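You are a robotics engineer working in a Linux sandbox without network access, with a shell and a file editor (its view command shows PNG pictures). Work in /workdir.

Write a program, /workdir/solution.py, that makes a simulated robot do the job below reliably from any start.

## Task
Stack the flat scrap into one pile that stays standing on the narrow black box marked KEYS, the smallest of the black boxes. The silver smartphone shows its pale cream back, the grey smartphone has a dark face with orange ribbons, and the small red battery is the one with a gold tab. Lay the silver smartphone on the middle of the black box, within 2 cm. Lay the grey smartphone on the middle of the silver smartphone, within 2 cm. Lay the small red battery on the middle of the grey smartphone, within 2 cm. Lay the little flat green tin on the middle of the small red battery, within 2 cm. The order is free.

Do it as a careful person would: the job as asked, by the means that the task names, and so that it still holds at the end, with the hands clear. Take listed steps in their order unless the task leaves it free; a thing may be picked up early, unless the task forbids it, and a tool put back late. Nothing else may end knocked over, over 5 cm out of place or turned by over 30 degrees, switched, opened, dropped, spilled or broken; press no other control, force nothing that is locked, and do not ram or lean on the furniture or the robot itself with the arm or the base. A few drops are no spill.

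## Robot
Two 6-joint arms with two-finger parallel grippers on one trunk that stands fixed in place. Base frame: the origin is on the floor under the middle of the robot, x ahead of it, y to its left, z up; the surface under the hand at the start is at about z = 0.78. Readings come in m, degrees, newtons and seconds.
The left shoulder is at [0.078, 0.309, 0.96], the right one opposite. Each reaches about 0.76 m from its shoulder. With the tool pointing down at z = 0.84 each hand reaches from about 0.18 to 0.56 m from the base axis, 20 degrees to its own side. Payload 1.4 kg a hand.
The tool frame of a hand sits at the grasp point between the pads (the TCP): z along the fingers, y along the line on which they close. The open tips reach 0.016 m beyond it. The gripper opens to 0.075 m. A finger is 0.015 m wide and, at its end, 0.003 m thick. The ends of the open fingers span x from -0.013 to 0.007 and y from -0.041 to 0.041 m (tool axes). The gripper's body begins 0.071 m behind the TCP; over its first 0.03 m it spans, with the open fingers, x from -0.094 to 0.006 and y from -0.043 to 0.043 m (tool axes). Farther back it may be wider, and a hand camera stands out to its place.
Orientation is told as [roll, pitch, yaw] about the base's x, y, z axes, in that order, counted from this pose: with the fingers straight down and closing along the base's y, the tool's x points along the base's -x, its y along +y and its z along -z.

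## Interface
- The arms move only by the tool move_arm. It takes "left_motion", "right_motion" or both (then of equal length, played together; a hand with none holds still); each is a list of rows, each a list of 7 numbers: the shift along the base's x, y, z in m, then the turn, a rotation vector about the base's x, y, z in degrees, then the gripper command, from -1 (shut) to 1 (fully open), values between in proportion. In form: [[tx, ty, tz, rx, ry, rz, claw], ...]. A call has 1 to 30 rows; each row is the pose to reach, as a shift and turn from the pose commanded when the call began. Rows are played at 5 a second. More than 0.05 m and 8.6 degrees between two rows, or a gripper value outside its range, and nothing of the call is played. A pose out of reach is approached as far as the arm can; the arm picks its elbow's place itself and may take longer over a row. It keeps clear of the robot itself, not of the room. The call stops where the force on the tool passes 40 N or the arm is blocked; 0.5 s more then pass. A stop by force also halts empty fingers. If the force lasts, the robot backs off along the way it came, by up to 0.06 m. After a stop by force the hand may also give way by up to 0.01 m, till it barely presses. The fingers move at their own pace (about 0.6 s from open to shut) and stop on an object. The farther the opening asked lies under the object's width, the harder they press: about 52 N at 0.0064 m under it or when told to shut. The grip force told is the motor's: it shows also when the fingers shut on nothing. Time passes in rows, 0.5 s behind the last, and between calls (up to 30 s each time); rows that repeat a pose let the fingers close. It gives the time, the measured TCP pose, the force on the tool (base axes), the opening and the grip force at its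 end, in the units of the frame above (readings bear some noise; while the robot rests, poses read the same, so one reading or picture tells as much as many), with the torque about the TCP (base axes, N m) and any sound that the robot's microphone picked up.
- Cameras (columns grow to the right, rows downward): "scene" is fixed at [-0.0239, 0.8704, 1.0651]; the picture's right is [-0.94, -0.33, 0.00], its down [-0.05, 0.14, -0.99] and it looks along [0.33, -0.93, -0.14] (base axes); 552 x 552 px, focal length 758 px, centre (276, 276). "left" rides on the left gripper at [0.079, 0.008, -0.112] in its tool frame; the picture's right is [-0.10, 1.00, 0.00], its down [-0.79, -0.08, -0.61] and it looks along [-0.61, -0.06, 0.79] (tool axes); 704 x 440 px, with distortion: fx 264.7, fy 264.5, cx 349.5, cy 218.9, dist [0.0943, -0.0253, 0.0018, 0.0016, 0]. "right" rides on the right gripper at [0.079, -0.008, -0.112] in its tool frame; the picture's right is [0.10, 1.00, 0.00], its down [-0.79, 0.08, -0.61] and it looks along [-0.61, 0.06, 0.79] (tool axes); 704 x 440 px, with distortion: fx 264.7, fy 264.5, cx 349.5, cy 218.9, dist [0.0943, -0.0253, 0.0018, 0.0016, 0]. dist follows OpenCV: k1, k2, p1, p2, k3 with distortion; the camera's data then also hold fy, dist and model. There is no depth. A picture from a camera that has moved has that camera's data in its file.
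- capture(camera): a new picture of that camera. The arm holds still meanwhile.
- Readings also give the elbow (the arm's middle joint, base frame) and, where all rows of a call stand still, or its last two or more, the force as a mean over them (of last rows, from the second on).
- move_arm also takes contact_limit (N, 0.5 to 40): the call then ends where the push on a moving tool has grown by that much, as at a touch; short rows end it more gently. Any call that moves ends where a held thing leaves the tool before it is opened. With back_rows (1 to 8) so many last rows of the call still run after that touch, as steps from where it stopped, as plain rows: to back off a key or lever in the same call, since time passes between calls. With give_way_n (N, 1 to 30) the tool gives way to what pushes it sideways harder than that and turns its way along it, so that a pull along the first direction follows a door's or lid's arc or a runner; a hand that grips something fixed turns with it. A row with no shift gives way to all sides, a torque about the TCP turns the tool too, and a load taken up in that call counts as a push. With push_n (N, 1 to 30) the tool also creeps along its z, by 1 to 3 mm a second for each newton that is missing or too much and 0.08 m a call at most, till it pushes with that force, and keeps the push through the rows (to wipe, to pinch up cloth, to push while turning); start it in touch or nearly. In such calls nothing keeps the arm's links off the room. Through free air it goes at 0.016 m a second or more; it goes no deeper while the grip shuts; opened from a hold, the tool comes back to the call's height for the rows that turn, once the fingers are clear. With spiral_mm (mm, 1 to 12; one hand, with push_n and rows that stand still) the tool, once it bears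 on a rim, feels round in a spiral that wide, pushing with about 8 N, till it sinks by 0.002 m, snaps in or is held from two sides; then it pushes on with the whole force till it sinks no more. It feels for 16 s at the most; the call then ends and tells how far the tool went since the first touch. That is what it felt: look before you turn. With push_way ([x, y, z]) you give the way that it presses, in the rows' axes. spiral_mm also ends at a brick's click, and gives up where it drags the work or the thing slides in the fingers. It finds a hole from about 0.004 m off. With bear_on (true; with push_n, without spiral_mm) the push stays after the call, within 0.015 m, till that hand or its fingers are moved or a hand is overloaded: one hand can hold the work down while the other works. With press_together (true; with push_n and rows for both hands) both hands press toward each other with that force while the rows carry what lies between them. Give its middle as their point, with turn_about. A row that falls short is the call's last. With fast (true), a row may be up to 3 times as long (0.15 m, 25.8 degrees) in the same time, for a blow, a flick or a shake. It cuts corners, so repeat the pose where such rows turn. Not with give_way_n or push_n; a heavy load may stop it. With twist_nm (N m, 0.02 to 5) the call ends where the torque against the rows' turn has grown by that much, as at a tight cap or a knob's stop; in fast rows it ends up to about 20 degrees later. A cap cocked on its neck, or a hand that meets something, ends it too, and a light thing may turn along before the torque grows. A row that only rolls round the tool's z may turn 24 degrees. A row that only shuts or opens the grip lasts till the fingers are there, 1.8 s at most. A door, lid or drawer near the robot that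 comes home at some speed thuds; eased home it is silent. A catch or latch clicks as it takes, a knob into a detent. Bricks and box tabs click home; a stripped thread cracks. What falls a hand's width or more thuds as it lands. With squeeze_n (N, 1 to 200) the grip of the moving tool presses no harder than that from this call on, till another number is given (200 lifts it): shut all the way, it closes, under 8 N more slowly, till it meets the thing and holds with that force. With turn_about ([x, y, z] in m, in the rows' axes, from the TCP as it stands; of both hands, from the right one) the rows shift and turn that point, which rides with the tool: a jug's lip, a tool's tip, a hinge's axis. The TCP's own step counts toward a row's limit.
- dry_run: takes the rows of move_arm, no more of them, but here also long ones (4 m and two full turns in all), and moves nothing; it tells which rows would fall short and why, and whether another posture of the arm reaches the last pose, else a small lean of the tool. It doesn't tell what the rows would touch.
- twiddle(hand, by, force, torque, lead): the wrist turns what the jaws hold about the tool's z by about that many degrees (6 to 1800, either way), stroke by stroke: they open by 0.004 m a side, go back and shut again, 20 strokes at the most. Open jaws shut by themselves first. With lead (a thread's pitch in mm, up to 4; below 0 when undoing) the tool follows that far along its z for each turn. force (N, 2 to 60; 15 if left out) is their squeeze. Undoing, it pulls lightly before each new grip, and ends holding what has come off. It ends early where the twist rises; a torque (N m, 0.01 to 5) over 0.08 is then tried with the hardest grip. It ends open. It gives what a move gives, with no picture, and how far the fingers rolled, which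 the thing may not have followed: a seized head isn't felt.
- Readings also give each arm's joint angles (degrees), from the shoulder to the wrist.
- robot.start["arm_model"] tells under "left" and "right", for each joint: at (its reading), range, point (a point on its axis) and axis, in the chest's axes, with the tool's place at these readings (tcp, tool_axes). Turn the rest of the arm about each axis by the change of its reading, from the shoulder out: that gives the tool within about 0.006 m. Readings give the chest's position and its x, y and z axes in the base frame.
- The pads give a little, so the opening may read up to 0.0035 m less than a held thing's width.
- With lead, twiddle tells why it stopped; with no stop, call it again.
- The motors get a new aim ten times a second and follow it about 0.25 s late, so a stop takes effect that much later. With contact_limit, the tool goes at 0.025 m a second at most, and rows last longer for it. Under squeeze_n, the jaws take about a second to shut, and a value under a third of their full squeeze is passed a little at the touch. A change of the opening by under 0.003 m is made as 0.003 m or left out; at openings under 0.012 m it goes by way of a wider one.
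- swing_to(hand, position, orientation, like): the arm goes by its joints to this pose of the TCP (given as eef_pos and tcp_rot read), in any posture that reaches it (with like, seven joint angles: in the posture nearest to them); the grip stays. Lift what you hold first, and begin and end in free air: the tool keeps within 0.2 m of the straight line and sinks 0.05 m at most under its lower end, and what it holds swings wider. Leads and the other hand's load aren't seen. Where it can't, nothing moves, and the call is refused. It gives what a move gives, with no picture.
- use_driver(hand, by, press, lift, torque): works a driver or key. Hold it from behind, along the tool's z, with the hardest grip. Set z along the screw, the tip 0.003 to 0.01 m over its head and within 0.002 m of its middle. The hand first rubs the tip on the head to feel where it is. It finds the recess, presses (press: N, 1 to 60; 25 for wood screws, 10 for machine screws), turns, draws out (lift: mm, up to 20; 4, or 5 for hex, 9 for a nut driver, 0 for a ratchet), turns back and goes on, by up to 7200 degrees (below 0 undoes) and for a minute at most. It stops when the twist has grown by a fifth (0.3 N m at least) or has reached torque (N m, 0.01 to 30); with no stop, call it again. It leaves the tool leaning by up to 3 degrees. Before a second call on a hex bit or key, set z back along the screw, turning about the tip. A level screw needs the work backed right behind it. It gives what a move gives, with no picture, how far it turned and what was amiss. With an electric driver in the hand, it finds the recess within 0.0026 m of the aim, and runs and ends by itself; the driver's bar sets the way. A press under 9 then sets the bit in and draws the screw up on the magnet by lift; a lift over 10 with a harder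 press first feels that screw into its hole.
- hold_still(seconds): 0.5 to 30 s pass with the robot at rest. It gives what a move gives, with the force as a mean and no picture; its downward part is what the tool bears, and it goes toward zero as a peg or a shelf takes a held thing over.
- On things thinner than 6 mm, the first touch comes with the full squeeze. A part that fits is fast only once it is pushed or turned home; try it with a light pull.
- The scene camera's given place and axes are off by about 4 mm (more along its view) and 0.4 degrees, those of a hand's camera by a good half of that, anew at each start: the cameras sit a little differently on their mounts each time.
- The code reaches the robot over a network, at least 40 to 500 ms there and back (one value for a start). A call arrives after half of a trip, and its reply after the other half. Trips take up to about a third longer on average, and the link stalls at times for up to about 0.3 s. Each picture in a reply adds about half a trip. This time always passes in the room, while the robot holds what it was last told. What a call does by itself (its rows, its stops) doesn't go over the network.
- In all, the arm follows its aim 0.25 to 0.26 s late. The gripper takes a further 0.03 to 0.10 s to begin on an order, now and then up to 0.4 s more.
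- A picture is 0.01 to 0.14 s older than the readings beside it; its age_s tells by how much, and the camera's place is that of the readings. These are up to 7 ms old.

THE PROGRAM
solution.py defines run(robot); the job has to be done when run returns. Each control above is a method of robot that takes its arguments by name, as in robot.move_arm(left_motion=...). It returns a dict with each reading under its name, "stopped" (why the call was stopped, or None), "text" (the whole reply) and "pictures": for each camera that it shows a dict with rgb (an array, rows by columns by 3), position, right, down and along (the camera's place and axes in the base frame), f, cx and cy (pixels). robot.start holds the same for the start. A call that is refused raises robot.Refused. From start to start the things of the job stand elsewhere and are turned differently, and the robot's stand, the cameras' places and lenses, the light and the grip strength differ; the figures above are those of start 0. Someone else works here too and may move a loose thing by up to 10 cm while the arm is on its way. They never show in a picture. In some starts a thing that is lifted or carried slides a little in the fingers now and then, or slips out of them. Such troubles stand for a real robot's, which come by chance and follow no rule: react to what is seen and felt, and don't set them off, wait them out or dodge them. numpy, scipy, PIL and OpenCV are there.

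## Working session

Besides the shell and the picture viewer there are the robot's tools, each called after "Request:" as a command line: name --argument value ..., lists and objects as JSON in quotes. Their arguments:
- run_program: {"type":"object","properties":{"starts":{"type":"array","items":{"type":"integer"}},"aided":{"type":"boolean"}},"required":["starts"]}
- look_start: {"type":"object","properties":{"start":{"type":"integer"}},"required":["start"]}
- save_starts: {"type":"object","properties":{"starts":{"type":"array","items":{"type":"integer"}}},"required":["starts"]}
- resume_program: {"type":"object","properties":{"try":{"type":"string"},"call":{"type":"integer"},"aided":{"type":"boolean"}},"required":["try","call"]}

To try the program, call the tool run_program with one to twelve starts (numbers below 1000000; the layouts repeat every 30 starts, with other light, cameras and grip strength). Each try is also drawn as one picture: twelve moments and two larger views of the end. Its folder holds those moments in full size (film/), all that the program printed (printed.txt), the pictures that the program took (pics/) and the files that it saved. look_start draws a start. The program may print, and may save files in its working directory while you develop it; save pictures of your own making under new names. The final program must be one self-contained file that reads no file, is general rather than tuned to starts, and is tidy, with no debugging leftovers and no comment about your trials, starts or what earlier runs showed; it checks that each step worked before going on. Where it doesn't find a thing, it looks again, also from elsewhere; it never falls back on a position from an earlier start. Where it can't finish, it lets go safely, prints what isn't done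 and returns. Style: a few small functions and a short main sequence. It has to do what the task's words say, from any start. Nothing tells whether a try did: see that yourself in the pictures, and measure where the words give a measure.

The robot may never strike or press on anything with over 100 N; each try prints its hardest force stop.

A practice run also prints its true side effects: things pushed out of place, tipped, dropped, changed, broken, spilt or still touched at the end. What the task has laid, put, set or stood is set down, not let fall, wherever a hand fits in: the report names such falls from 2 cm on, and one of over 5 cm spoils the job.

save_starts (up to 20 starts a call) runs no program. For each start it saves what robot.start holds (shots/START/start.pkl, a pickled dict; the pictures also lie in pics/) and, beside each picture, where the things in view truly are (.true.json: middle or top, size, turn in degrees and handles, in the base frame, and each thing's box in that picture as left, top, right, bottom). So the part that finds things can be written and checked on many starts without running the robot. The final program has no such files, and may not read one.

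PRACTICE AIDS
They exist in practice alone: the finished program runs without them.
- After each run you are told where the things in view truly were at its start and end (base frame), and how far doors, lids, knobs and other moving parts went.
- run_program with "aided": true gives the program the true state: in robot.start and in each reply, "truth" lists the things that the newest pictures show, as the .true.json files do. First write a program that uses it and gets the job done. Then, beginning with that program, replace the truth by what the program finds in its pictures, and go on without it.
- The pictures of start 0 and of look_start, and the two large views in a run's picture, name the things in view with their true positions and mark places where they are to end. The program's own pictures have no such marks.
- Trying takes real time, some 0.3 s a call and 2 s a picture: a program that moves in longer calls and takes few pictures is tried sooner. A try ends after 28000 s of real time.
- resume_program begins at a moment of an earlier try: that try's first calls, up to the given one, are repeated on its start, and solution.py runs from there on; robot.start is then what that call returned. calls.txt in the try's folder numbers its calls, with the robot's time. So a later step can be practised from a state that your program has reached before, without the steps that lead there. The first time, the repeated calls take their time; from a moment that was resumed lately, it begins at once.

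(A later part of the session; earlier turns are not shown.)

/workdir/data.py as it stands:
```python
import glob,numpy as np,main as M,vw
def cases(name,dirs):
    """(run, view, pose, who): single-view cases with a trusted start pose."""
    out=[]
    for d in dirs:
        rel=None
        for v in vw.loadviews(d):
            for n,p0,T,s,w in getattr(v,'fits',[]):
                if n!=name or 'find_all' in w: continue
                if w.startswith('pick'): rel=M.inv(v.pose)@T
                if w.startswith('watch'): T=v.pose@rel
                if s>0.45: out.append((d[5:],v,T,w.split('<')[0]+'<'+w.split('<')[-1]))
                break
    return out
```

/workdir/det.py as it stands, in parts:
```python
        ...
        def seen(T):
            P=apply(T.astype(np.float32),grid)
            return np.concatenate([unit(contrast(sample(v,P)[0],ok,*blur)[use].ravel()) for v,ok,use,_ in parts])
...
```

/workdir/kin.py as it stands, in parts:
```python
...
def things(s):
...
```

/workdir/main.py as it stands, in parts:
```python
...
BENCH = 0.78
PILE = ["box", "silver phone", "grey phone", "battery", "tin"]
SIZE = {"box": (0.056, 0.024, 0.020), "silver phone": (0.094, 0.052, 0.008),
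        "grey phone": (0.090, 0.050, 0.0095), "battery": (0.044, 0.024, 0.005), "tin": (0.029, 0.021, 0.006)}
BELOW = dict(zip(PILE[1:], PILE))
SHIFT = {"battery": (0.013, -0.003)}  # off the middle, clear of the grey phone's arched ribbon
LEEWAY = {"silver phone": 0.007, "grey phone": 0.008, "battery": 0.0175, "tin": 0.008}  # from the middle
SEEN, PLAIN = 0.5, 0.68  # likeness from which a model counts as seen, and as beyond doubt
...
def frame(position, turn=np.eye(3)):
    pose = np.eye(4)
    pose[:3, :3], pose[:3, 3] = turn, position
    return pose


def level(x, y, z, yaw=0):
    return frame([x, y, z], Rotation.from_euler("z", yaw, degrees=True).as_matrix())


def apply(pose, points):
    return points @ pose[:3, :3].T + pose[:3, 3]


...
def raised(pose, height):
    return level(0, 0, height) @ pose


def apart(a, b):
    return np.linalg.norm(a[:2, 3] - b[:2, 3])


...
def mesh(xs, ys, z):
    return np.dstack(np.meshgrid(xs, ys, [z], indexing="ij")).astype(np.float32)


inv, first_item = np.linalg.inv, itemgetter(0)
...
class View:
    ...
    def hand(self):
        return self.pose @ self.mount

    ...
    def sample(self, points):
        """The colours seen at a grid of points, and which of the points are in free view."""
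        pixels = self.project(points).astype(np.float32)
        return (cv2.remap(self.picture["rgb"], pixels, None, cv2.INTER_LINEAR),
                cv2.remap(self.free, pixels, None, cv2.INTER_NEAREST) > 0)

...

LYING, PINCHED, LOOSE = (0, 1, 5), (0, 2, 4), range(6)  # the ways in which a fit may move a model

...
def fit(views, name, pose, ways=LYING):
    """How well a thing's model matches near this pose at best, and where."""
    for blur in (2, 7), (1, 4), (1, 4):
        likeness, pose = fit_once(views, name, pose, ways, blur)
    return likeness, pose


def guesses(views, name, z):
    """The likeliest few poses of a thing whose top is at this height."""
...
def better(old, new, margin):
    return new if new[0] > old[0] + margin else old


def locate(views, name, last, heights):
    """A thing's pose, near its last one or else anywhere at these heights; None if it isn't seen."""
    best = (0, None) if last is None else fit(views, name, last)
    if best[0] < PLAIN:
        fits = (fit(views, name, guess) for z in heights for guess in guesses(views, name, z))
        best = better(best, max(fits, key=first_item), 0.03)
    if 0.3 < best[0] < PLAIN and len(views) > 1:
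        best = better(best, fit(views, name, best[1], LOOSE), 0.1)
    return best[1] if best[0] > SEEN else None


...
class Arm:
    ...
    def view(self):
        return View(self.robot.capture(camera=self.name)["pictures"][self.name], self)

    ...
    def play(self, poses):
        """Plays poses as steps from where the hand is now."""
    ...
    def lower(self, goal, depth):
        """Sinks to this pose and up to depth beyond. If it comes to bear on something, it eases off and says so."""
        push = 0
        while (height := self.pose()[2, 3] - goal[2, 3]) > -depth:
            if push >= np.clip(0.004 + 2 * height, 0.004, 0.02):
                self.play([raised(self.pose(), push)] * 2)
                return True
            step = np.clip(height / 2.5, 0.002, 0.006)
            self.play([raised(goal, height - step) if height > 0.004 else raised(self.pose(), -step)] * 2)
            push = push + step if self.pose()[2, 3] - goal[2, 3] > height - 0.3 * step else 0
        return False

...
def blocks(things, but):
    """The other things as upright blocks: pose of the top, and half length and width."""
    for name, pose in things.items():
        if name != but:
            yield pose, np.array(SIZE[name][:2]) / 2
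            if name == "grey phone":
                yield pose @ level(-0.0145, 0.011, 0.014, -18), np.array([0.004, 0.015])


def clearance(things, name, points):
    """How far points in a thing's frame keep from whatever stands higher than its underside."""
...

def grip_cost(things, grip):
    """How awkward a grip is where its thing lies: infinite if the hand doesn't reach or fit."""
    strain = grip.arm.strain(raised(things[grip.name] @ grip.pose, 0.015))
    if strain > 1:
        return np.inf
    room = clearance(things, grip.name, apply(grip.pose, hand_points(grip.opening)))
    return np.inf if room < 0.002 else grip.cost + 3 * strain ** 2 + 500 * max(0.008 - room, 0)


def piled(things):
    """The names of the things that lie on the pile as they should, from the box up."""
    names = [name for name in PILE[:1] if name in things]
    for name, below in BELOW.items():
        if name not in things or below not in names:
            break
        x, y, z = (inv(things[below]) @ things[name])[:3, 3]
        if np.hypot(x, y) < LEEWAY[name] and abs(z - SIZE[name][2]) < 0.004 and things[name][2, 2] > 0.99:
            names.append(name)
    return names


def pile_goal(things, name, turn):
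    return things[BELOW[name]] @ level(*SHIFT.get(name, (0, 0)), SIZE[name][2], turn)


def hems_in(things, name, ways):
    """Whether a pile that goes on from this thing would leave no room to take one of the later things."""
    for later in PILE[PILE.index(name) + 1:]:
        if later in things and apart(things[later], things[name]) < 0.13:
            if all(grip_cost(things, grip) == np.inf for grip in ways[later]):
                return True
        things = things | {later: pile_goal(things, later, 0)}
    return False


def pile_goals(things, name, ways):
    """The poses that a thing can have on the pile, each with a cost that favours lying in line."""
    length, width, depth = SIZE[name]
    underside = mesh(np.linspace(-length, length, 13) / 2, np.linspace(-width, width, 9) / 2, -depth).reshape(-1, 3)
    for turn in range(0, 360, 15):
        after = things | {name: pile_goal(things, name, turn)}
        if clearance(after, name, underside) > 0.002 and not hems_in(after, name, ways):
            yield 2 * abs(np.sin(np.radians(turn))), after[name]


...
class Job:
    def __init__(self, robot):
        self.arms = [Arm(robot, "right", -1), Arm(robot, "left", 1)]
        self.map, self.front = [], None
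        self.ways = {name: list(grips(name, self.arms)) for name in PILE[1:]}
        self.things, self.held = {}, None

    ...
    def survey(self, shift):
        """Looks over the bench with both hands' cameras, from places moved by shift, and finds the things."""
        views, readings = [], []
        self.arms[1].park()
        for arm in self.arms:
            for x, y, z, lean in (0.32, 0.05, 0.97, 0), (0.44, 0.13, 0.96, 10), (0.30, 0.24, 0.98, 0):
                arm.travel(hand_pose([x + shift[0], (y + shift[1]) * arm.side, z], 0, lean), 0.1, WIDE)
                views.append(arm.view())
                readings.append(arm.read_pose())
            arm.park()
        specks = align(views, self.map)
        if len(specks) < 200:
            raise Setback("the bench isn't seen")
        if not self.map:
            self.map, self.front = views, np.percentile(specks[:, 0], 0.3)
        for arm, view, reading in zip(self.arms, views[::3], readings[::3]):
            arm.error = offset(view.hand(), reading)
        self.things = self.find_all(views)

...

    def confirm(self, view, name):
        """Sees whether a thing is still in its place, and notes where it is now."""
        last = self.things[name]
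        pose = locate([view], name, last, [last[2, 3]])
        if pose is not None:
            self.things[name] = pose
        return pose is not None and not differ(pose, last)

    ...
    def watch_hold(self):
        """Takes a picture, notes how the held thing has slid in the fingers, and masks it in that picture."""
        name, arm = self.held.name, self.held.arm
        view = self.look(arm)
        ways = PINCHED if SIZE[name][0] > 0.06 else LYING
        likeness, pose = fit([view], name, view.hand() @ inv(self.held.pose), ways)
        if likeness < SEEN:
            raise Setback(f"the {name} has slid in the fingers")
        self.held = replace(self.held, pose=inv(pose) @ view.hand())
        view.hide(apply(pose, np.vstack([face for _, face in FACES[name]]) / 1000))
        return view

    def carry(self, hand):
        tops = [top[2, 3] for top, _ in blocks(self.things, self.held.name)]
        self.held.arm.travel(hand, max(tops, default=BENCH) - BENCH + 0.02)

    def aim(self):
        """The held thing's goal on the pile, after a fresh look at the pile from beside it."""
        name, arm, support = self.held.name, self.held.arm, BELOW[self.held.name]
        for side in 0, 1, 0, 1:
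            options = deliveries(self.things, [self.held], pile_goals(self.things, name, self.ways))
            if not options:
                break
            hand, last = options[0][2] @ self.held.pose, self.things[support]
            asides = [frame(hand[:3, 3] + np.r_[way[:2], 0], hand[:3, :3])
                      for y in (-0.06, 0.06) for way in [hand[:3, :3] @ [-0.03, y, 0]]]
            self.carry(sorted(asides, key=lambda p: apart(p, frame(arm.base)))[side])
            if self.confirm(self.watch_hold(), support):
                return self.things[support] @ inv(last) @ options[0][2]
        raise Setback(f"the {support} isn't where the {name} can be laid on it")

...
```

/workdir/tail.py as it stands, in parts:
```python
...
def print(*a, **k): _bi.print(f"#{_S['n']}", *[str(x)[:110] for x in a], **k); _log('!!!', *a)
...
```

```bash
cd /workdir && export OMP_NUM_THREADS=1 OPENBLAS_NUM_THREADS=1 && python - <<'E'
s=open('main.py').read()
def rep(a,b):
    global s
    assert s.count(a)==1,(s.count(a),a)
    s=s.replace(a,b)
rep('SHIFT = {"battery": (0.013, -0.003)}','SHIFT = {"battery": (0.014, -0.002)}')
rep('''LEEWAY = {"silver phone": 0.007, "grey phone": 0.008, "battery": 0.0175, "tin": 0.008}  # from the middle''',
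'''LEEWAY = {"silver phone": 0.007, "grey phone": 0.008, "battery": 0.019, "tin": 0.008}  # from the middle''')
rep('''def locate(views, name, last, heights):
    """A thing's pose, near its last one or else anywhere at these heights; None if it isn't seen."""
    best = (0, None) if last is None else fit(views, name, last)
    if best[0] < PLAIN:
        fits = (fit(views, name, guess) for z in heights for guess in guesses(views, name, z))
        best = better(best, max(fits, key=first_item), 0.03)
    if 0.3 < best[0] < PLAIN and len(views) > 1:
        best = better(best, fit(views, name, best[1], LOOSE), 0.1)
''','''def locate(views, name, last, heights=()):
    """A thing's pose, near its last one or else anywhere at these heights; None if it isn't seen."""
    best = (0, None) if last is None else fit(views, name, last)
    if best[0] < PLAIN and heights:
        fits = (fit(views, name, guess) for z in heights for guess in guesses(views, name, z))
        best = better(best, max(fits, key=first_item), 0.03)
    if 0.2 < best[0] < PLAIN:
        best = better(best, fit(views, name, best[1], LOOSE), 0.15)
''')
rep('LYING, PINCHED, LOOSE = (0, 1, 5), (0, 2, 4), range(6)','LYING, LOOSE = (0, 1, 5), range(6)')
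rep('''        ways = PINCHED if SIZE[name][0] > 0.06 else LYING
        likeness, pose = fit([view], name, view.hand() @ inv(self.held.pose), ways)
        if likeness < SEEN:
''','''        pose = locate([view], name, view.hand() @ inv(self.held.pose))
        if pose is None:
''')
rep('''            if push >= np.clip(0.004 + 2 * height, 0.004, 0.02):
                self.play([raised(self.pose(), push)] * 2)''','''            if push >= np.clip(0.004 + 2 * height, 0.004, 0.02) or push and self.reply[self.name + "_wrist_force"][2] > 7:
                self.play([raised(self.pose(), push)] * 2)''')
rep('''            self.play([raised(goal, height - step) if height > 0.004 else raised(self.pose(), -step)] * 2)
            push = push + step if self.pose()[2, 3] - goal[2, 3] > height - 0.3 * step else 0''','''            free = height > 0.004 and not push
            self.play([raised(goal, height - step) if free else raised(self.pose(), -step)] * 2)
            push = push + step if self.pose()[2, 3] - goal[2, 3] > height - 0.3 * step else 0''')
rep('def grip_cost(things, grip):','def grip_cost(things, grip, least_room=0.002):')
rep('np.inf if room < 0.002 else','np.inf if room < least_room else')
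rep('all(grip_cost(things, grip) == np.inf for grip in ways[later])','all(grip_cost(things, grip, 0.006) == np.inf for grip in ways[later])')
rep('clearance(after, name, underside) > 0.002','clearance(after, name, underside) > 0.007')
rep('level(-0.0145, 0.011, 0.014, -18), np.array([0.004, 0.015])','level(-0.015, 0.011, 0.0145, -17), np.array([0.0045, 0.015])')
old=s[s.index('def piled(things):'):s.index('def pile_goal(things')]
rep(old,'''def lies_on_pile(things, name, leeway):
    x, y, z = (inv(things[BELOW[name]]) @ things[name])[:3, 3]
    return np.hypot(x, y) < leeway and abs(z - SIZE[name][2]) < 0.004 and things[name][2, 2] > 0.99


def piled(things):
    """The names of the things that lie on the pile, from the box up; the last one only if it is well centred."""
    names = list(itertools.takewhile(lambda n: n in things and (n == "box" or lies_on_pile(things, n, 0.019)), PILE))
    return names[:-1] if names[1:] and not lies_on_pile(things, names[-1], LEEWAY[names[-1]]) else names


''')
rep('self.things, self.held = {}, None','self.things, self.last_seen, self.held = {}, {}, None')
rep('(0.32, 0.05, 0.97, 0), (0.44, 0.13, 0.96, 10), (0.30, 0.24, 0.98, 0)','(0.28, 0.05, 0.97, 0), (0.45, 0.13, 0.96, 10), (0.29, 0.24, 0.98, 0)')
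old=s[s.index('        self.things = self.find_all(views)'):s.index('    def confirm(self')]
rep(old,'''        self.last_seen |= self.things
        self.things = self.find_all(views)

    def find_all(self, views):
        """Finds the things from the top of the pile down. What is hidden by others is taken to have stayed."""
        found = {}
        for count, name in reversed(list(enumerate(PILE, 1))):
            last = self.last_seen.get(name)
            near = [] if last is None else [pose for pose in found.values() if apart(pose, last) < 0.05]
            if any(pose[2, 3] > last[2, 3] + 0.003 for pose in near):
                likeness, pose = fit(views, name, last)
                pose = pose if likeness > 0.6 else last
            else:
                pose = locate(views, name, last, {BENCH + SIZE[name][2], BENCH + sum(SIZE[n][2] for n in PILE[:count])})
            if pose is not None or near and name == "box":
                found[name] = last if pose is None else pose
        return found

''')
old=s[s.index('            asides = [frame('):s.index('            if self.confirm(self.watch_hold(), support)')]
rep(old,'''            asides = [level(*hand[:2, :3] @ [-0.03, y, 0], 0) @ hand for y in (-0.06, 0.06)]
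            aside = sorted(asides, key=lambda p: apart(p, level(self.front + 0.12, arm.base[1], 0)))[side]
            self.carry(level(max(self.front + 0.03 - aside[0, 3], 0), 0, 0) @ aside)
''')
open('main.py','w').write(s)
E
python plantest.py 0 30
```

```text
0: sil l 0,0 c0.0 t0 | gre r 180,0 c0.0 t0 | bat r 90,10 c1.0 t60 | tin r 0,0 c0.0 t-105 0s
1: sil l 0,20 c1.0 t180 | gre r 180,0 c0.0 t-45 | bat l 90,30 c2.0 t-120 | tin r -90,0 c1.5 t180 0s
2: sil l 0,20 c1.0 t0 | gre r 180,0 c0.0 t0 | bat l 90,30 c2.0 t-120 | tin r 90,0 c1.1 t0 0s
3: sil r 180,0 c0.2 t-30 | gre r 0,0 c2.2 t180 | bat r 90,10 c1.0 t-120 | tin r 90,0 c0.5 t0 0s
4: sil l 180,0 c0.0 t0 | gre r 180,0 c0.0 t180 | bat l 90,0 c0.7 t-90 | tin r -90,0 c0.9 t-15 0s
5: sil l 0,30 c1.5 t0 | gre r 180,0 c0.0 t-15 | bat r 90,20 c2.0 t60 | tin r 180,0 c0.0 t90 0s
6: sil l 0,0 c0.0 t-165 | gre r 180,30 c2.3 t0 | bat l 90,0 c0.5 t-90 | tin r -90,0 c0.5 t-15 0s
7: sil l 0,0 c0.0 t-15 | gre r 180,0 c0.0 t180 | bat r 90,20 c2.2 t60 | tin r 90,30 c3.6 t0 0s
8: sil l 180,0 c1.4 t0 | gre r 180,0 c0.0 t0 | bat l 90,20 c2.4 t60 | tin r -90,0 c0.8 t180 0s
9: sil l 0,0 c0.0 t0 | gre r 180,10 c0.5 t180 | bat l 90,10 c1.0 t60 | tin r 90,0 c0.8 t0 0s
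10: sil l 0,20 c1.7 t180 | gre r 180,0 c0.0 t0 | bat l 90,0 c0.5 t60 | tin r 90,0 c0.5 t0 0s
11: sil l 0,0 c0.0 t0 | gre r 180,10 c0.5 t0 | bat l 90,20 c1.5 t-120 | tin r 90,10 c1.8 t180 0s
12: sil r 180,30 c1.6 t0 | gre r 0,0 c0.0 t180 | bat r 90,30 c2.0 t-120 | tin r -90,10 c1.5 t180 0s
13: sil l 180,0 c2.9 t0 | gre r 180,0 c0.0 t0 | bat l 90,0 c2.8 t60 | tin l 0,30 c2.3 t135 0s
14: sil l 0,0 c0.0 t0 | gre r 180,0 c0.0 t0 | bat l 90,20 c1.5 t-120 | tin r 90,0 c0.5 t180 0s
15: sil l 0,0 c0.0 t0 | gre r 180,0 c0.0 t180 | bat l 90,0 c0.5 t60 | tin r -90,0 c0.5 t180 0s
16: sil l 0,0 c0.0 t0 | gre r 180,10 c0.5 t180 | bat l 90,10 c1.1 t60 | tin l 0,30 c1.5 t120 0s
17: sil l 0,10 c0.5 t0 | gre r 180,0 c0.0 t180 | bat l 90,10 c1.0 t60 | tin r 0,20 c1.4 t120 0s
18: sil l 0,20 c1.1 t180 | gre r 180,0 c0.0 t180 | bat l 90,20 c1.7 t60 | tin r 90,10 c1.1 t0 0s
19: sil l 0,0 narrow c3.7 t0 | gre r 180,0 c0.0 t180 | bat l 90,0 c0.5 t60 | tin r -90,0 c0.5 t180 0s
20: sil r 180,10 c1.3 t0 | gre r 180,0 c0.0 t0 | bat r 90,0 c2.3 t60 | tin r -90,0 c0.5 t180 0s
21: sil l 0,0 c0.0 t0 | gre r 180,0 c0.0 t180 | bat r 90,0 c0.5 t60 | tin r 90,0 c0.5 t0 0s
22: sil l 0,0 c0.0 t180 | gre r 180,0 c0.0 t0 | bat r 180,0 narrow c1.8 t-120 | tin r 90,10 c1.1 t180 0s
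23: sil l 180,0 c0.0 t0 | gre r 180,10 c0.5 t180 | bat l 90,10 c1.2 t-120 | tin l -90,0 c0.5 t0 1s
24: sil l 0,0 c0.0 t0 | gre r 180,0 c0.0 t0 | bat l 90,0 c0.6 t60 | tin r 90,0 c0.5 t0 0s
25: sil l 0,10 c0.5 t180 | gre r 180,10 c0.5 t0 | bat l 90,20 c1.5 t-120 | tin r 90,30 c2.2 t180 0s
26: sil l 0,0 c0.0 t-30 | gre r 180,20 c1.8 t0 | bat l 90,0 c0.9 t-120 | tin r 90,0 c1.3 t180 0s
27: gre r 0,0 c1.5 SPOT[0.35 0.02] | sil l 0,20 c1.0 t180 | gre r 180,0 c0.0 t0 | bat r 90,10 c2.5 t60 | tin r 90,0 c0.5 t0 1s
28: sil l 180,0 c0.0 t180 | gre r 180,10 c0.5 t180 | bat l 90,0 c0.5 t-90 | tin r -90,10 c1.0 t0 0s
29: sil l 0,10 c0.5 t180 | gre r 180,0 c0.0 t180 | bat l 90,10 c1.0 t60 | tin r -90,0 c1.0 t0 0s
```

```bash
cd /workdir && export OMP_NUM_THREADS=1 OPENBLAS_NUM_THREADS=1 && python - <<'E'
import data,main as M,numpy as np,cv2,glob
C=data.cases('battery',sorted(glob.glob('runs/00[89]_*')))
C=[c for c in C if c[3].startswith('locate<pick')]
print(len(C))
half=np.array([32,22]); grid=M.mesh(np.arange(-32,32.1,1/6),np.arange(-22,22.1,1/6),0)/1000
ims=[]
for d,v,T,w in C[1::2][:8]:
    im=v.sample(M.apply(T,grid))[0][...,::-1].copy()
    cv2.rectangle(im,(60,60),(60+144,60+264),(255,255,0),1)
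    cv2.putText(im,f'{d[4:]} {v.n}',(2,14),0,0.5,(0,255,255),1)
    ims.append(im)
while len(ims)<8: ims.append(ims[-1]*0)
cv2.imwrite('viz/a.png',np.vstack([np.hstack(ims[:4]),np.hstack(ims[4:])]))
E
```

```text
12
```

View /workdir/viz/a.png

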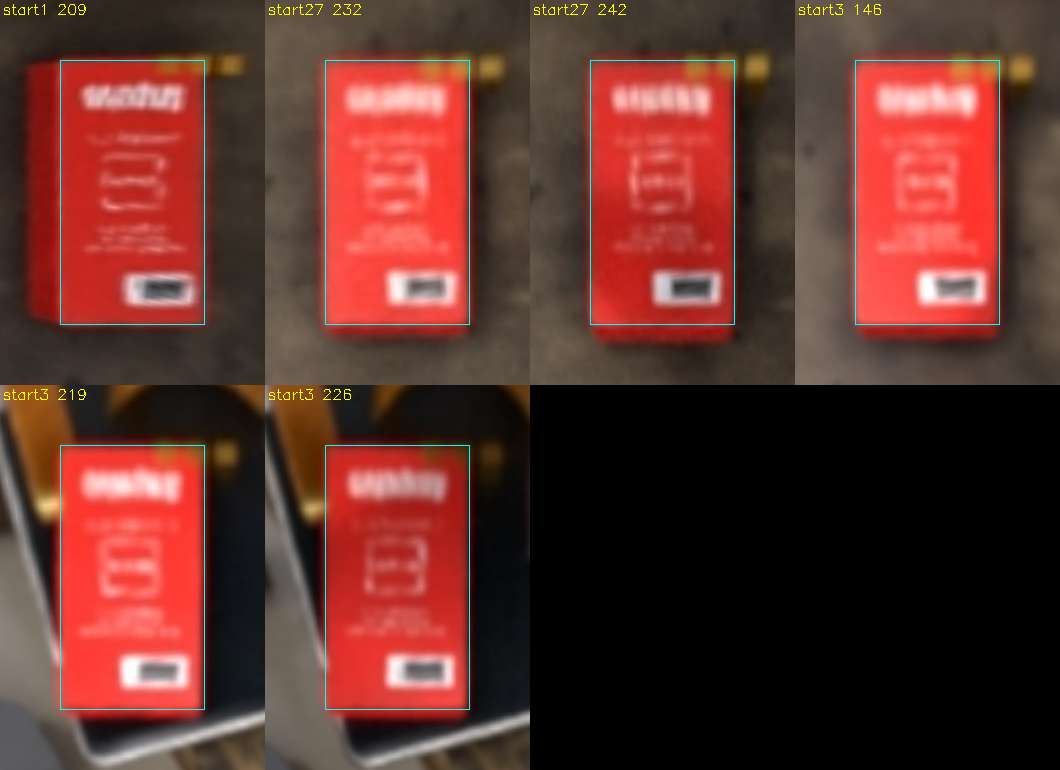

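```bash
cd /workdir && cat main.py tail.py > solution.py && python -c "import solution"
```

```text
(no output)
```

Request:
run_program --starts '[33,49,42,43,50,56]'

```text
start 33: the program ran to its end; ended at 416 s after 254 calls; force stops 0; side effects: none; picture: runs/010_start33/film.png
truly, at the start (base frame, m): old smartphone middle [0.347, 0.037, 0.784], turned -90.0 degrees; spares box middle [0.26, -0.185, 0.79], turned -89.0 degrees; old smartphone middle [0.32, -0.22, 0.783], turned -90.0 degrees; small scrap battery middle [0.412, 0.007, 0.782], turned -90.0 degrees; solder wick tin middle [0.413, -0.068, 0.783], turned 0.0 degrees; phone display middle [0.32, -0.218, 0.795], turned -93.0 degrees; iron cord middle [0.552, -0.352, 0.786]; USB cable plug middle [0.618, 0.178, 0.898], turned -92.0 degrees; USB cable plug middle [0.639, 0.18, 0.863], turned -100.0 degrees; USB cable middle [0.62, 0.182, 1.118]; flux syringe middle [0.628, 0.192, 0.789], turned -155.0 degrees; USB cable middle [0.639, 0.188, 1.101]; USB cable plug middle [0.66, 0.168, 0.859], turned -90.0 degrees; station heat knob middle [0.649, -0.336, 0.807], turned to -120.0 degrees (shut -120.0, open 120.0); SIM adapter middle [0.632, -0.327, 0.781], turned 4.0 degrees; masking tape roll middle [0.618, 0.299, 0.928], turned 0.0 degrees
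truly, at the end (base frame, m): old smartphone middle [0.259, -0.187, 0.804], turned -118.0 degrees; spares box middle [0.26, -0.185, 0.79], turned -89.0 degrees; old smartphone middle [0.26, -0.185, 0.811], turned 64.0 degrees; small scrap battery middle [0.268, -0.174, 0.82], turned -58.0 degrees; solder wick tin middle [0.267, -0.173, 0.826], turned -60.0 degrees; phone display middle [0.258, -0.188, 0.823], turned 62.0 degrees; iron cord middle [0.552, -0.352, 0.786]; soldering iron middle [0.565, -0.624, 0.811], turned 0.0 degrees; iron rest middle [0.565, -0.615, 0.8], turned -90.0 degrees; card reader middle [0.601, 0.268, 0.784], turned -178.0 degrees; station heat knob middle [0.649, -0.336, 0.807], turned to -120.0 degrees (shut -120.0, open 120.0); SIM adapter middle [0.632, -0.327, 0.781], turned 4.0 degrees; USB cable plug middle [0.618, 0.178, 0.898], turned -92.0 degrees; USB cable middle [0.62, 0.182, 1.118]; USB cable middle [0.639, 0.188, 1.101]; USB cable plug middle [0.639, 0.18, 0.863], turned -100.0 degrees
truly, parts that move: station heat knob turns from -120 (shut) to 120 (open) degrees: -120 at the start, -120 to -120 on the way, -120 at the end; station power switch turns from -10 (shut) to 10 (open) degrees: -10 at the start, -10 to -10 on the way, -10 at the end
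#254 The pile stands.

start 49: the program ran to its end; ended at 439 s after 284 calls; force stops 0; side effects: none; picture: runs/010_start49/film.png
truly, at the start (base frame, m): old smartphone middle [0.387, 0.186, 0.784], turned -90.0 degrees; spares box middle [0.321, 0.021, 0.79], turned 21.0 degrees; old smartphone middle [0.32, -0.12, 0.783], turned -90.0 degrees; small scrap battery middle [0.438, 0.195, 0.782], turned -90.0 degrees; solder wick tin middle [0.429, -0.107, 0.783], turned 87.0 degrees; phone display middle [0.32, -0.118, 0.795], turned -93.0 degrees; charging socket middle [0.545, 0.276, 0.781], turned -40.0 degrees; USB cable plug middle [0.618, 0.278, 0.898], turned -92.0 degrees; charging socket middle [0.555, 0.095, 0.781], turned -80.0 degrees; USB cable plug middle [0.639, 0.281, 0.863], turned -100.0 degrees; USB cable middle [0.62, 0.282, 1.118]; masking tape roll middle [0.618, 0.399, 0.928], turned 0.0 degrees; flux syringe middle [0.628, 0.292, 0.789], turned -155.0 degrees; USB cable middle [0.639, 0.288, 1.101]; USB cable plug middle [0.66, 0.268, 0.859], turned -90.0 degrees; card reader middle [0.601, 0.368, 0.784], turned -178.0 degrees
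truly, at the end (base frame, m): old smartphone middle [0.32, 0.022, 0.804], turned 21.0 degrees; spares box middle [0.321, 0.021, 0.79], turned 21.0 degrees; old smartphone middle [0.315, 0.02, 0.811], turned -157.0 degrees; small scrap battery middle [0.302, 0.02, 0.82], turned -99.0 degrees; solder wick tin middle [0.301, 0.019, 0.826], turned 81.0 degrees; soldering iron middle [0.565, -0.524, 0.811], turned 0.0 degrees; iron rest middle [0.565, -0.515, 0.8], turned -90.0 degrees; iron cord middle [0.552, -0.252, 0.786]; card reader middle [0.601, 0.368, 0.784], turned -178.0 degrees; speaker board middle [0.525, -0.65, 0.781], turned -90.0 degrees; USB cable plug middle [0.639, 0.281, 0.863], turned -100.0 degrees; flux syringe middle [0.628, 0.292, 0.789], turned -155.0 degrees; USB cable middle [0.661, 0.284, 1.096]; phone display middle [0.316, 0.022, 0.823], turned -160.0 degrees; USB cable plug middle [0.66, 0.268, 0.859], turned -90.0 degrees; USB cable middle [0.684, 0.325, 1.095]
truly, parts that move: station heat knob turns from -120 (shut) to 120 (open) degrees: -120 at the start, -120 to -120 on the way, -120 at the end; station power switch turns from -10 (shut) to 10 (open) degrees: -10 at the start, -10 to -10 on the way, -10 at the end
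#22 Setback: the silver phone has moved.
#284 The pile stands.

start 42: the program ran to its end; ended at 454 s after 303 calls; force stops 0; side effects: none; picture: runs/010_start42/film.png
truly, at the start (base frame, m): old smartphone middle [0.413, 0.11, 0.784], turned -90.0 degrees; spares box middle [0.449, -0.151, 0.79], turned -162.0 degrees; old smartphone middle [0.37, -0.22, 0.783], turned -90.0 degrees; small scrap battery middle [0.53, -0.02, 0.782], turned -90.0 degrees; solder wick tin middle [0.536, -0.205, 0.783], turned 155.0 degrees; phone display middle [0.37, -0.218, 0.795], turned -93.0 degrees; iron cord middle [0.602, -0.352, 0.786]; SIM adapter middle [0.682, -0.327, 0.781], turned 4.0 degrees; station heat knob middle [0.699, -0.336, 0.807], turned to -120.0 degrees (shut -120.0, open 120.0); card reader middle [0.651, 0.268, 0.784], turned -178.0 degrees; plastic card middle [0.715, -0.294, 0.78], turned -178.0 degrees; charging socket middle [0.595, 0.176, 0.781], turned -40.0 degrees; sticker film middle [0.728, -0.247, 0.781], turned -166.0 degrees; station power switch middle [0.735, -0.32, 0.813], turned to -10.0 degrees (shut -10.0, open 10.0); SIM adapter middle [0.746, -0.204, 0.78], turned -147.0 degrees; USB cable plug middle [0.668, 0.178, 0.898], turned -92.0 degrees
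truly, at the end (base frame, m): old smartphone middle [0.449, -0.151, 0.804], turned -161.0 degrees; spares box middle [0.449, -0.151, 0.79], turned -162.0 degrees; old smartphone middle [0.456, -0.148, 0.811], turned 20.0 degrees; small scrap battery middle [0.467, -0.145, 0.82], turned -101.0 degrees; solder wick tin middle [0.468, -0.145, 0.826], turned 79.0 degrees; phone display middle [0.451, -0.149, 0.823], turned 20.0 degrees; iron cord middle [0.602, -0.352, 0.786]; soldering iron middle [0.615, -0.624, 0.811], turned 0.0 degrees; card reader middle [0.651, 0.268, 0.784], turned -178.0 degrees; iron rest middle [0.615, -0.615, 0.8], turned -90.0 degrees
truly, parts that move: station heat knob turns from -120 (shut) to 120 (open) degrees: -120 at the start, -120 to -120 on the way, -120 at the end; station power switch turns from -10 (shut) to 10 (open) degrees: -10 at the start, -10 to -10 on the way, -10 at the end
#16 Setback: the silver phone has moved.
#303 The pile stands.

start 43: the program ran to its end; ended at 502 s after 311 calls; force stops 0; side effects: none; picture: runs/010_start43/film.png
truly, at the start (base frame, m): old smartphone middle [0.572, 0.171, 0.784], turned -90.0 degrees; spares box middle [0.398, 0.012, 0.79], turned 170.0 degrees; old smartphone middle [0.42, -0.12, 0.783], turned -90.0 degrees; small scrap battery middle [0.433, 0.078, 0.782], turned -90.0 degrees; solder wick tin middle [0.552, 0.034, 0.783], turned -70.0 degrees; phone display middle [0.42, -0.118, 0.795], turned -93.0 degrees; iron cord middle [0.652, -0.252, 0.786]
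truly, at the end (base frame, m): old smartphone middle [0.399, 0.013, 0.804], turned 170.0 degrees; spares box middle [0.398, 0.012, 0.79], turned 170.0 degrees; old smartphone middle [0.393, 0.012, 0.811], turned 172.0 degrees; small scrap battery middle [0.393, 0.023, 0.82], turned -130.0 degrees; solder wick tin middle [0.394, 0.024, 0.826], turned -22.0 degrees; soldering iron middle [0.665, -0.524, 0.811], turned 0.0 degrees; phone display middle [0.404, 0.019, 0.823], turned 170.0 degrees; iron rest middle [0.665, -0.515, 0.8], turned -90.0 degrees
truly, parts that move: station heat knob turns from -120 (shut) to 120 (open) degrees: -120 at the start, -120 to -120 on the way, -120 at the end; station power switch turns from -10 (shut) to 10 (open) degrees: -10 at the start, -10 to -10 on the way, -10 at the end
#209 Setback: the battery has not stayed where it was laid.
#311 The pile stands.

start 50: the program ran to its end; ended at 345 s after 260 calls; force stops 0; side effects: none; picture: runs/010_start50/film.png
truly, at the start (base frame, m): old smartphone middle [0.376, 0.078, 0.784], turned -90.0 degrees; spares box middle [0.417, -0.128, 0.79], turned -89.0 degrees; old smartphone middle [0.32, -0.22, 0.783], turned -90.0 degrees; small scrap battery middle [0.455, -0.068, 0.782], turned -90.0 degrees; solder wick tin middle [0.46, -0.284, 0.783], turned 101.0 degrees; phone display middle [0.32, -0.218, 0.795], turned -93.0 degrees; iron cord middle [0.552, -0.352, 0.786]; SIM adapter middle [0.632, -0.327, 0.781], turned 4.0 degrees; station heat knob middle [0.649, -0.336, 0.807], turned to -120.0 degrees (shut -120.0, open 120.0); plastic card middle [0.665, -0.294, 0.78], turned -178.0 degrees; card reader middle [0.601, 0.268,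 0.784], turned -178.0 degrees; charging socket middle [0.545, 0.176, 0.781], turned -40.0 degrees; sticker film middle [0.678, -0.247, 0.781], turned -166.0 degrees; charging socket middle [0.555, -0.005, 0.781], turned -80.0 degrees; soldering station middle [0.688, -0.356, 0.805], turned -148.0 degrees; USB cable plug middle [0.618, 0.178, 0.898], turned -92.0 degrees
truly, at the end (base frame, m): old smartphone middle [0.415, -0.129, 0.804], turned -90.0 degrees; spares box middle [0.417, -0.128, 0.79], turned -89.0 degrees; old smartphone middle [0.412, -0.134, 0.811], turned -90.0 degrees; small scrap battery middle [0.404, -0.146, 0.82], turned -30.0 degrees; solder wick tin middle [0.403, -0.146, 0.826], turned 150.0 degrees; iron cord middle [0.552, -0.352, 0.786]; phone display middle [0.408, -0.132, 0.823], turned -90.0 degrees; soldering iron middle [0.565, -0.624, 0.811], turned 0.0 degrees; iron rest middle [0.565, -0.615, 0.8], turned -90.0 degrees; card reader middle [0.601, 0.268, 0.784], turned -178.0 degrees; station heat knob middle [0.649, -0.336, 0.807], turned to -120.0 degrees (shut -120.0, open 120.0); SIM adapter middle [0.632, -0.327, 0.781], turned 4.0 degrees; USB cable plug middle [0.618, 0.178, 0.898], turned -92.0 degrees; USB cable middle [0.639, 0.188, 1.101]; USB cable plug middle [0.639, 0.18, 0.863], turned -100.0 degrees; station power switch middle [0.685, -0.32, 0.813], turned to -10.0 degrees (shut -10.0, open 10.0)
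truly, parts that move: station heat knob turns from -120 (shut) to 120 (open) degrees: -120 at the start, -120 to -120 on the way, -120 at the end; station power switch turns from -10 (shut) to 10 (open) degrees: -10 at the start, -10 to -10 on the way, -10 at the end
#260 The pile stands.

start 56: the program ran to its end; ended at 378 s after 302 calls; force stops 0; side effects: none; picture: runs/010_start56/film.png
truly, at the start (base frame, m): old smartphone middle [0.407, 0.117, 0.784], turned -90.0 degrees; spares box middle [0.313, -0.062, 0.79], turned -86.0 degrees; old smartphone middle [0.37, -0.12, 0.783], turned -90.0 degrees; small scrap battery middle [0.482, 0.169, 0.782], turned -90.0 degrees; solder wick tin middle [0.503, -0.148, 0.783], turned -131.0 degrees; phone display middle [0.37, -0.118, 0.795], turned -93.0 degrees; iron cord middle [0.602, -0.252, 0.786]; SIM adapter middle [0.682, -0.227, 0.781], turned 4.0 degrees; station heat knob middle [0.699, -0.236, 0.807], turned to -120.0 degrees (shut -120.0, open 120.0); plastic card middle [0.715, -0.194, 0.78], turned -178.0 degrees; station power switch middle [0.735, -0.22, 0.813], turned to -10.0 degrees (shut -10.0, open 10.0); sticker film middle [0.728, -0.147, 0.781], turned -166.0 degrees; charging socket middle [0.595, 0.276, 0.781], turned -40.0 degrees; card reader middle [0.651, 0.368, 0.784], turned -178.0 degrees; soldering station middle [0.738, -0.256, 0.805], turned -148.0 degrees; SIM adapter middle [0.746, -0.104, 0.78], turned -147.0 degrees
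truly, at the end (base frame, m): old smartphone middle [0.316, -0.063, 0.804], turned -114.0 degrees; spares box middle [0.313, -0.061, 0.79], turned -86.0 degrees; old smartphone middle [0.316, -0.063, 0.811], turned -112.0 degrees; small scrap battery middle [0.302, -0.064, 0.82], turned 126.0 degrees; solder wick tin middle [0.3, -0.059, 0.826], turned -54.0 degrees; soldering iron middle [0.615, -0.524, 0.811], turned 0.0 degrees; phone display middle [0.31, -0.051, 0.823], turned -114.0 degrees; iron rest middle [0.615, -0.515, 0.8], turned -90.0 degrees; iron cord middle [0.602, -0.252, 0.786]; card reader middle [0.651, 0.368, 0.784], turned -178.0 degrees
truly, parts that move: station heat knob turns from -120 (shut) to 120 (open) degrees: -120 at the start, -120 to -120 on the way, -120 at the end; station power switch turns from -10 (shut) to 10 (open) degrees: -10 at the start, -10 to -10 on the way, -10 at the end
#211 Setback: the battery has not stayed where it was laid.
#302 The pile stands.
```

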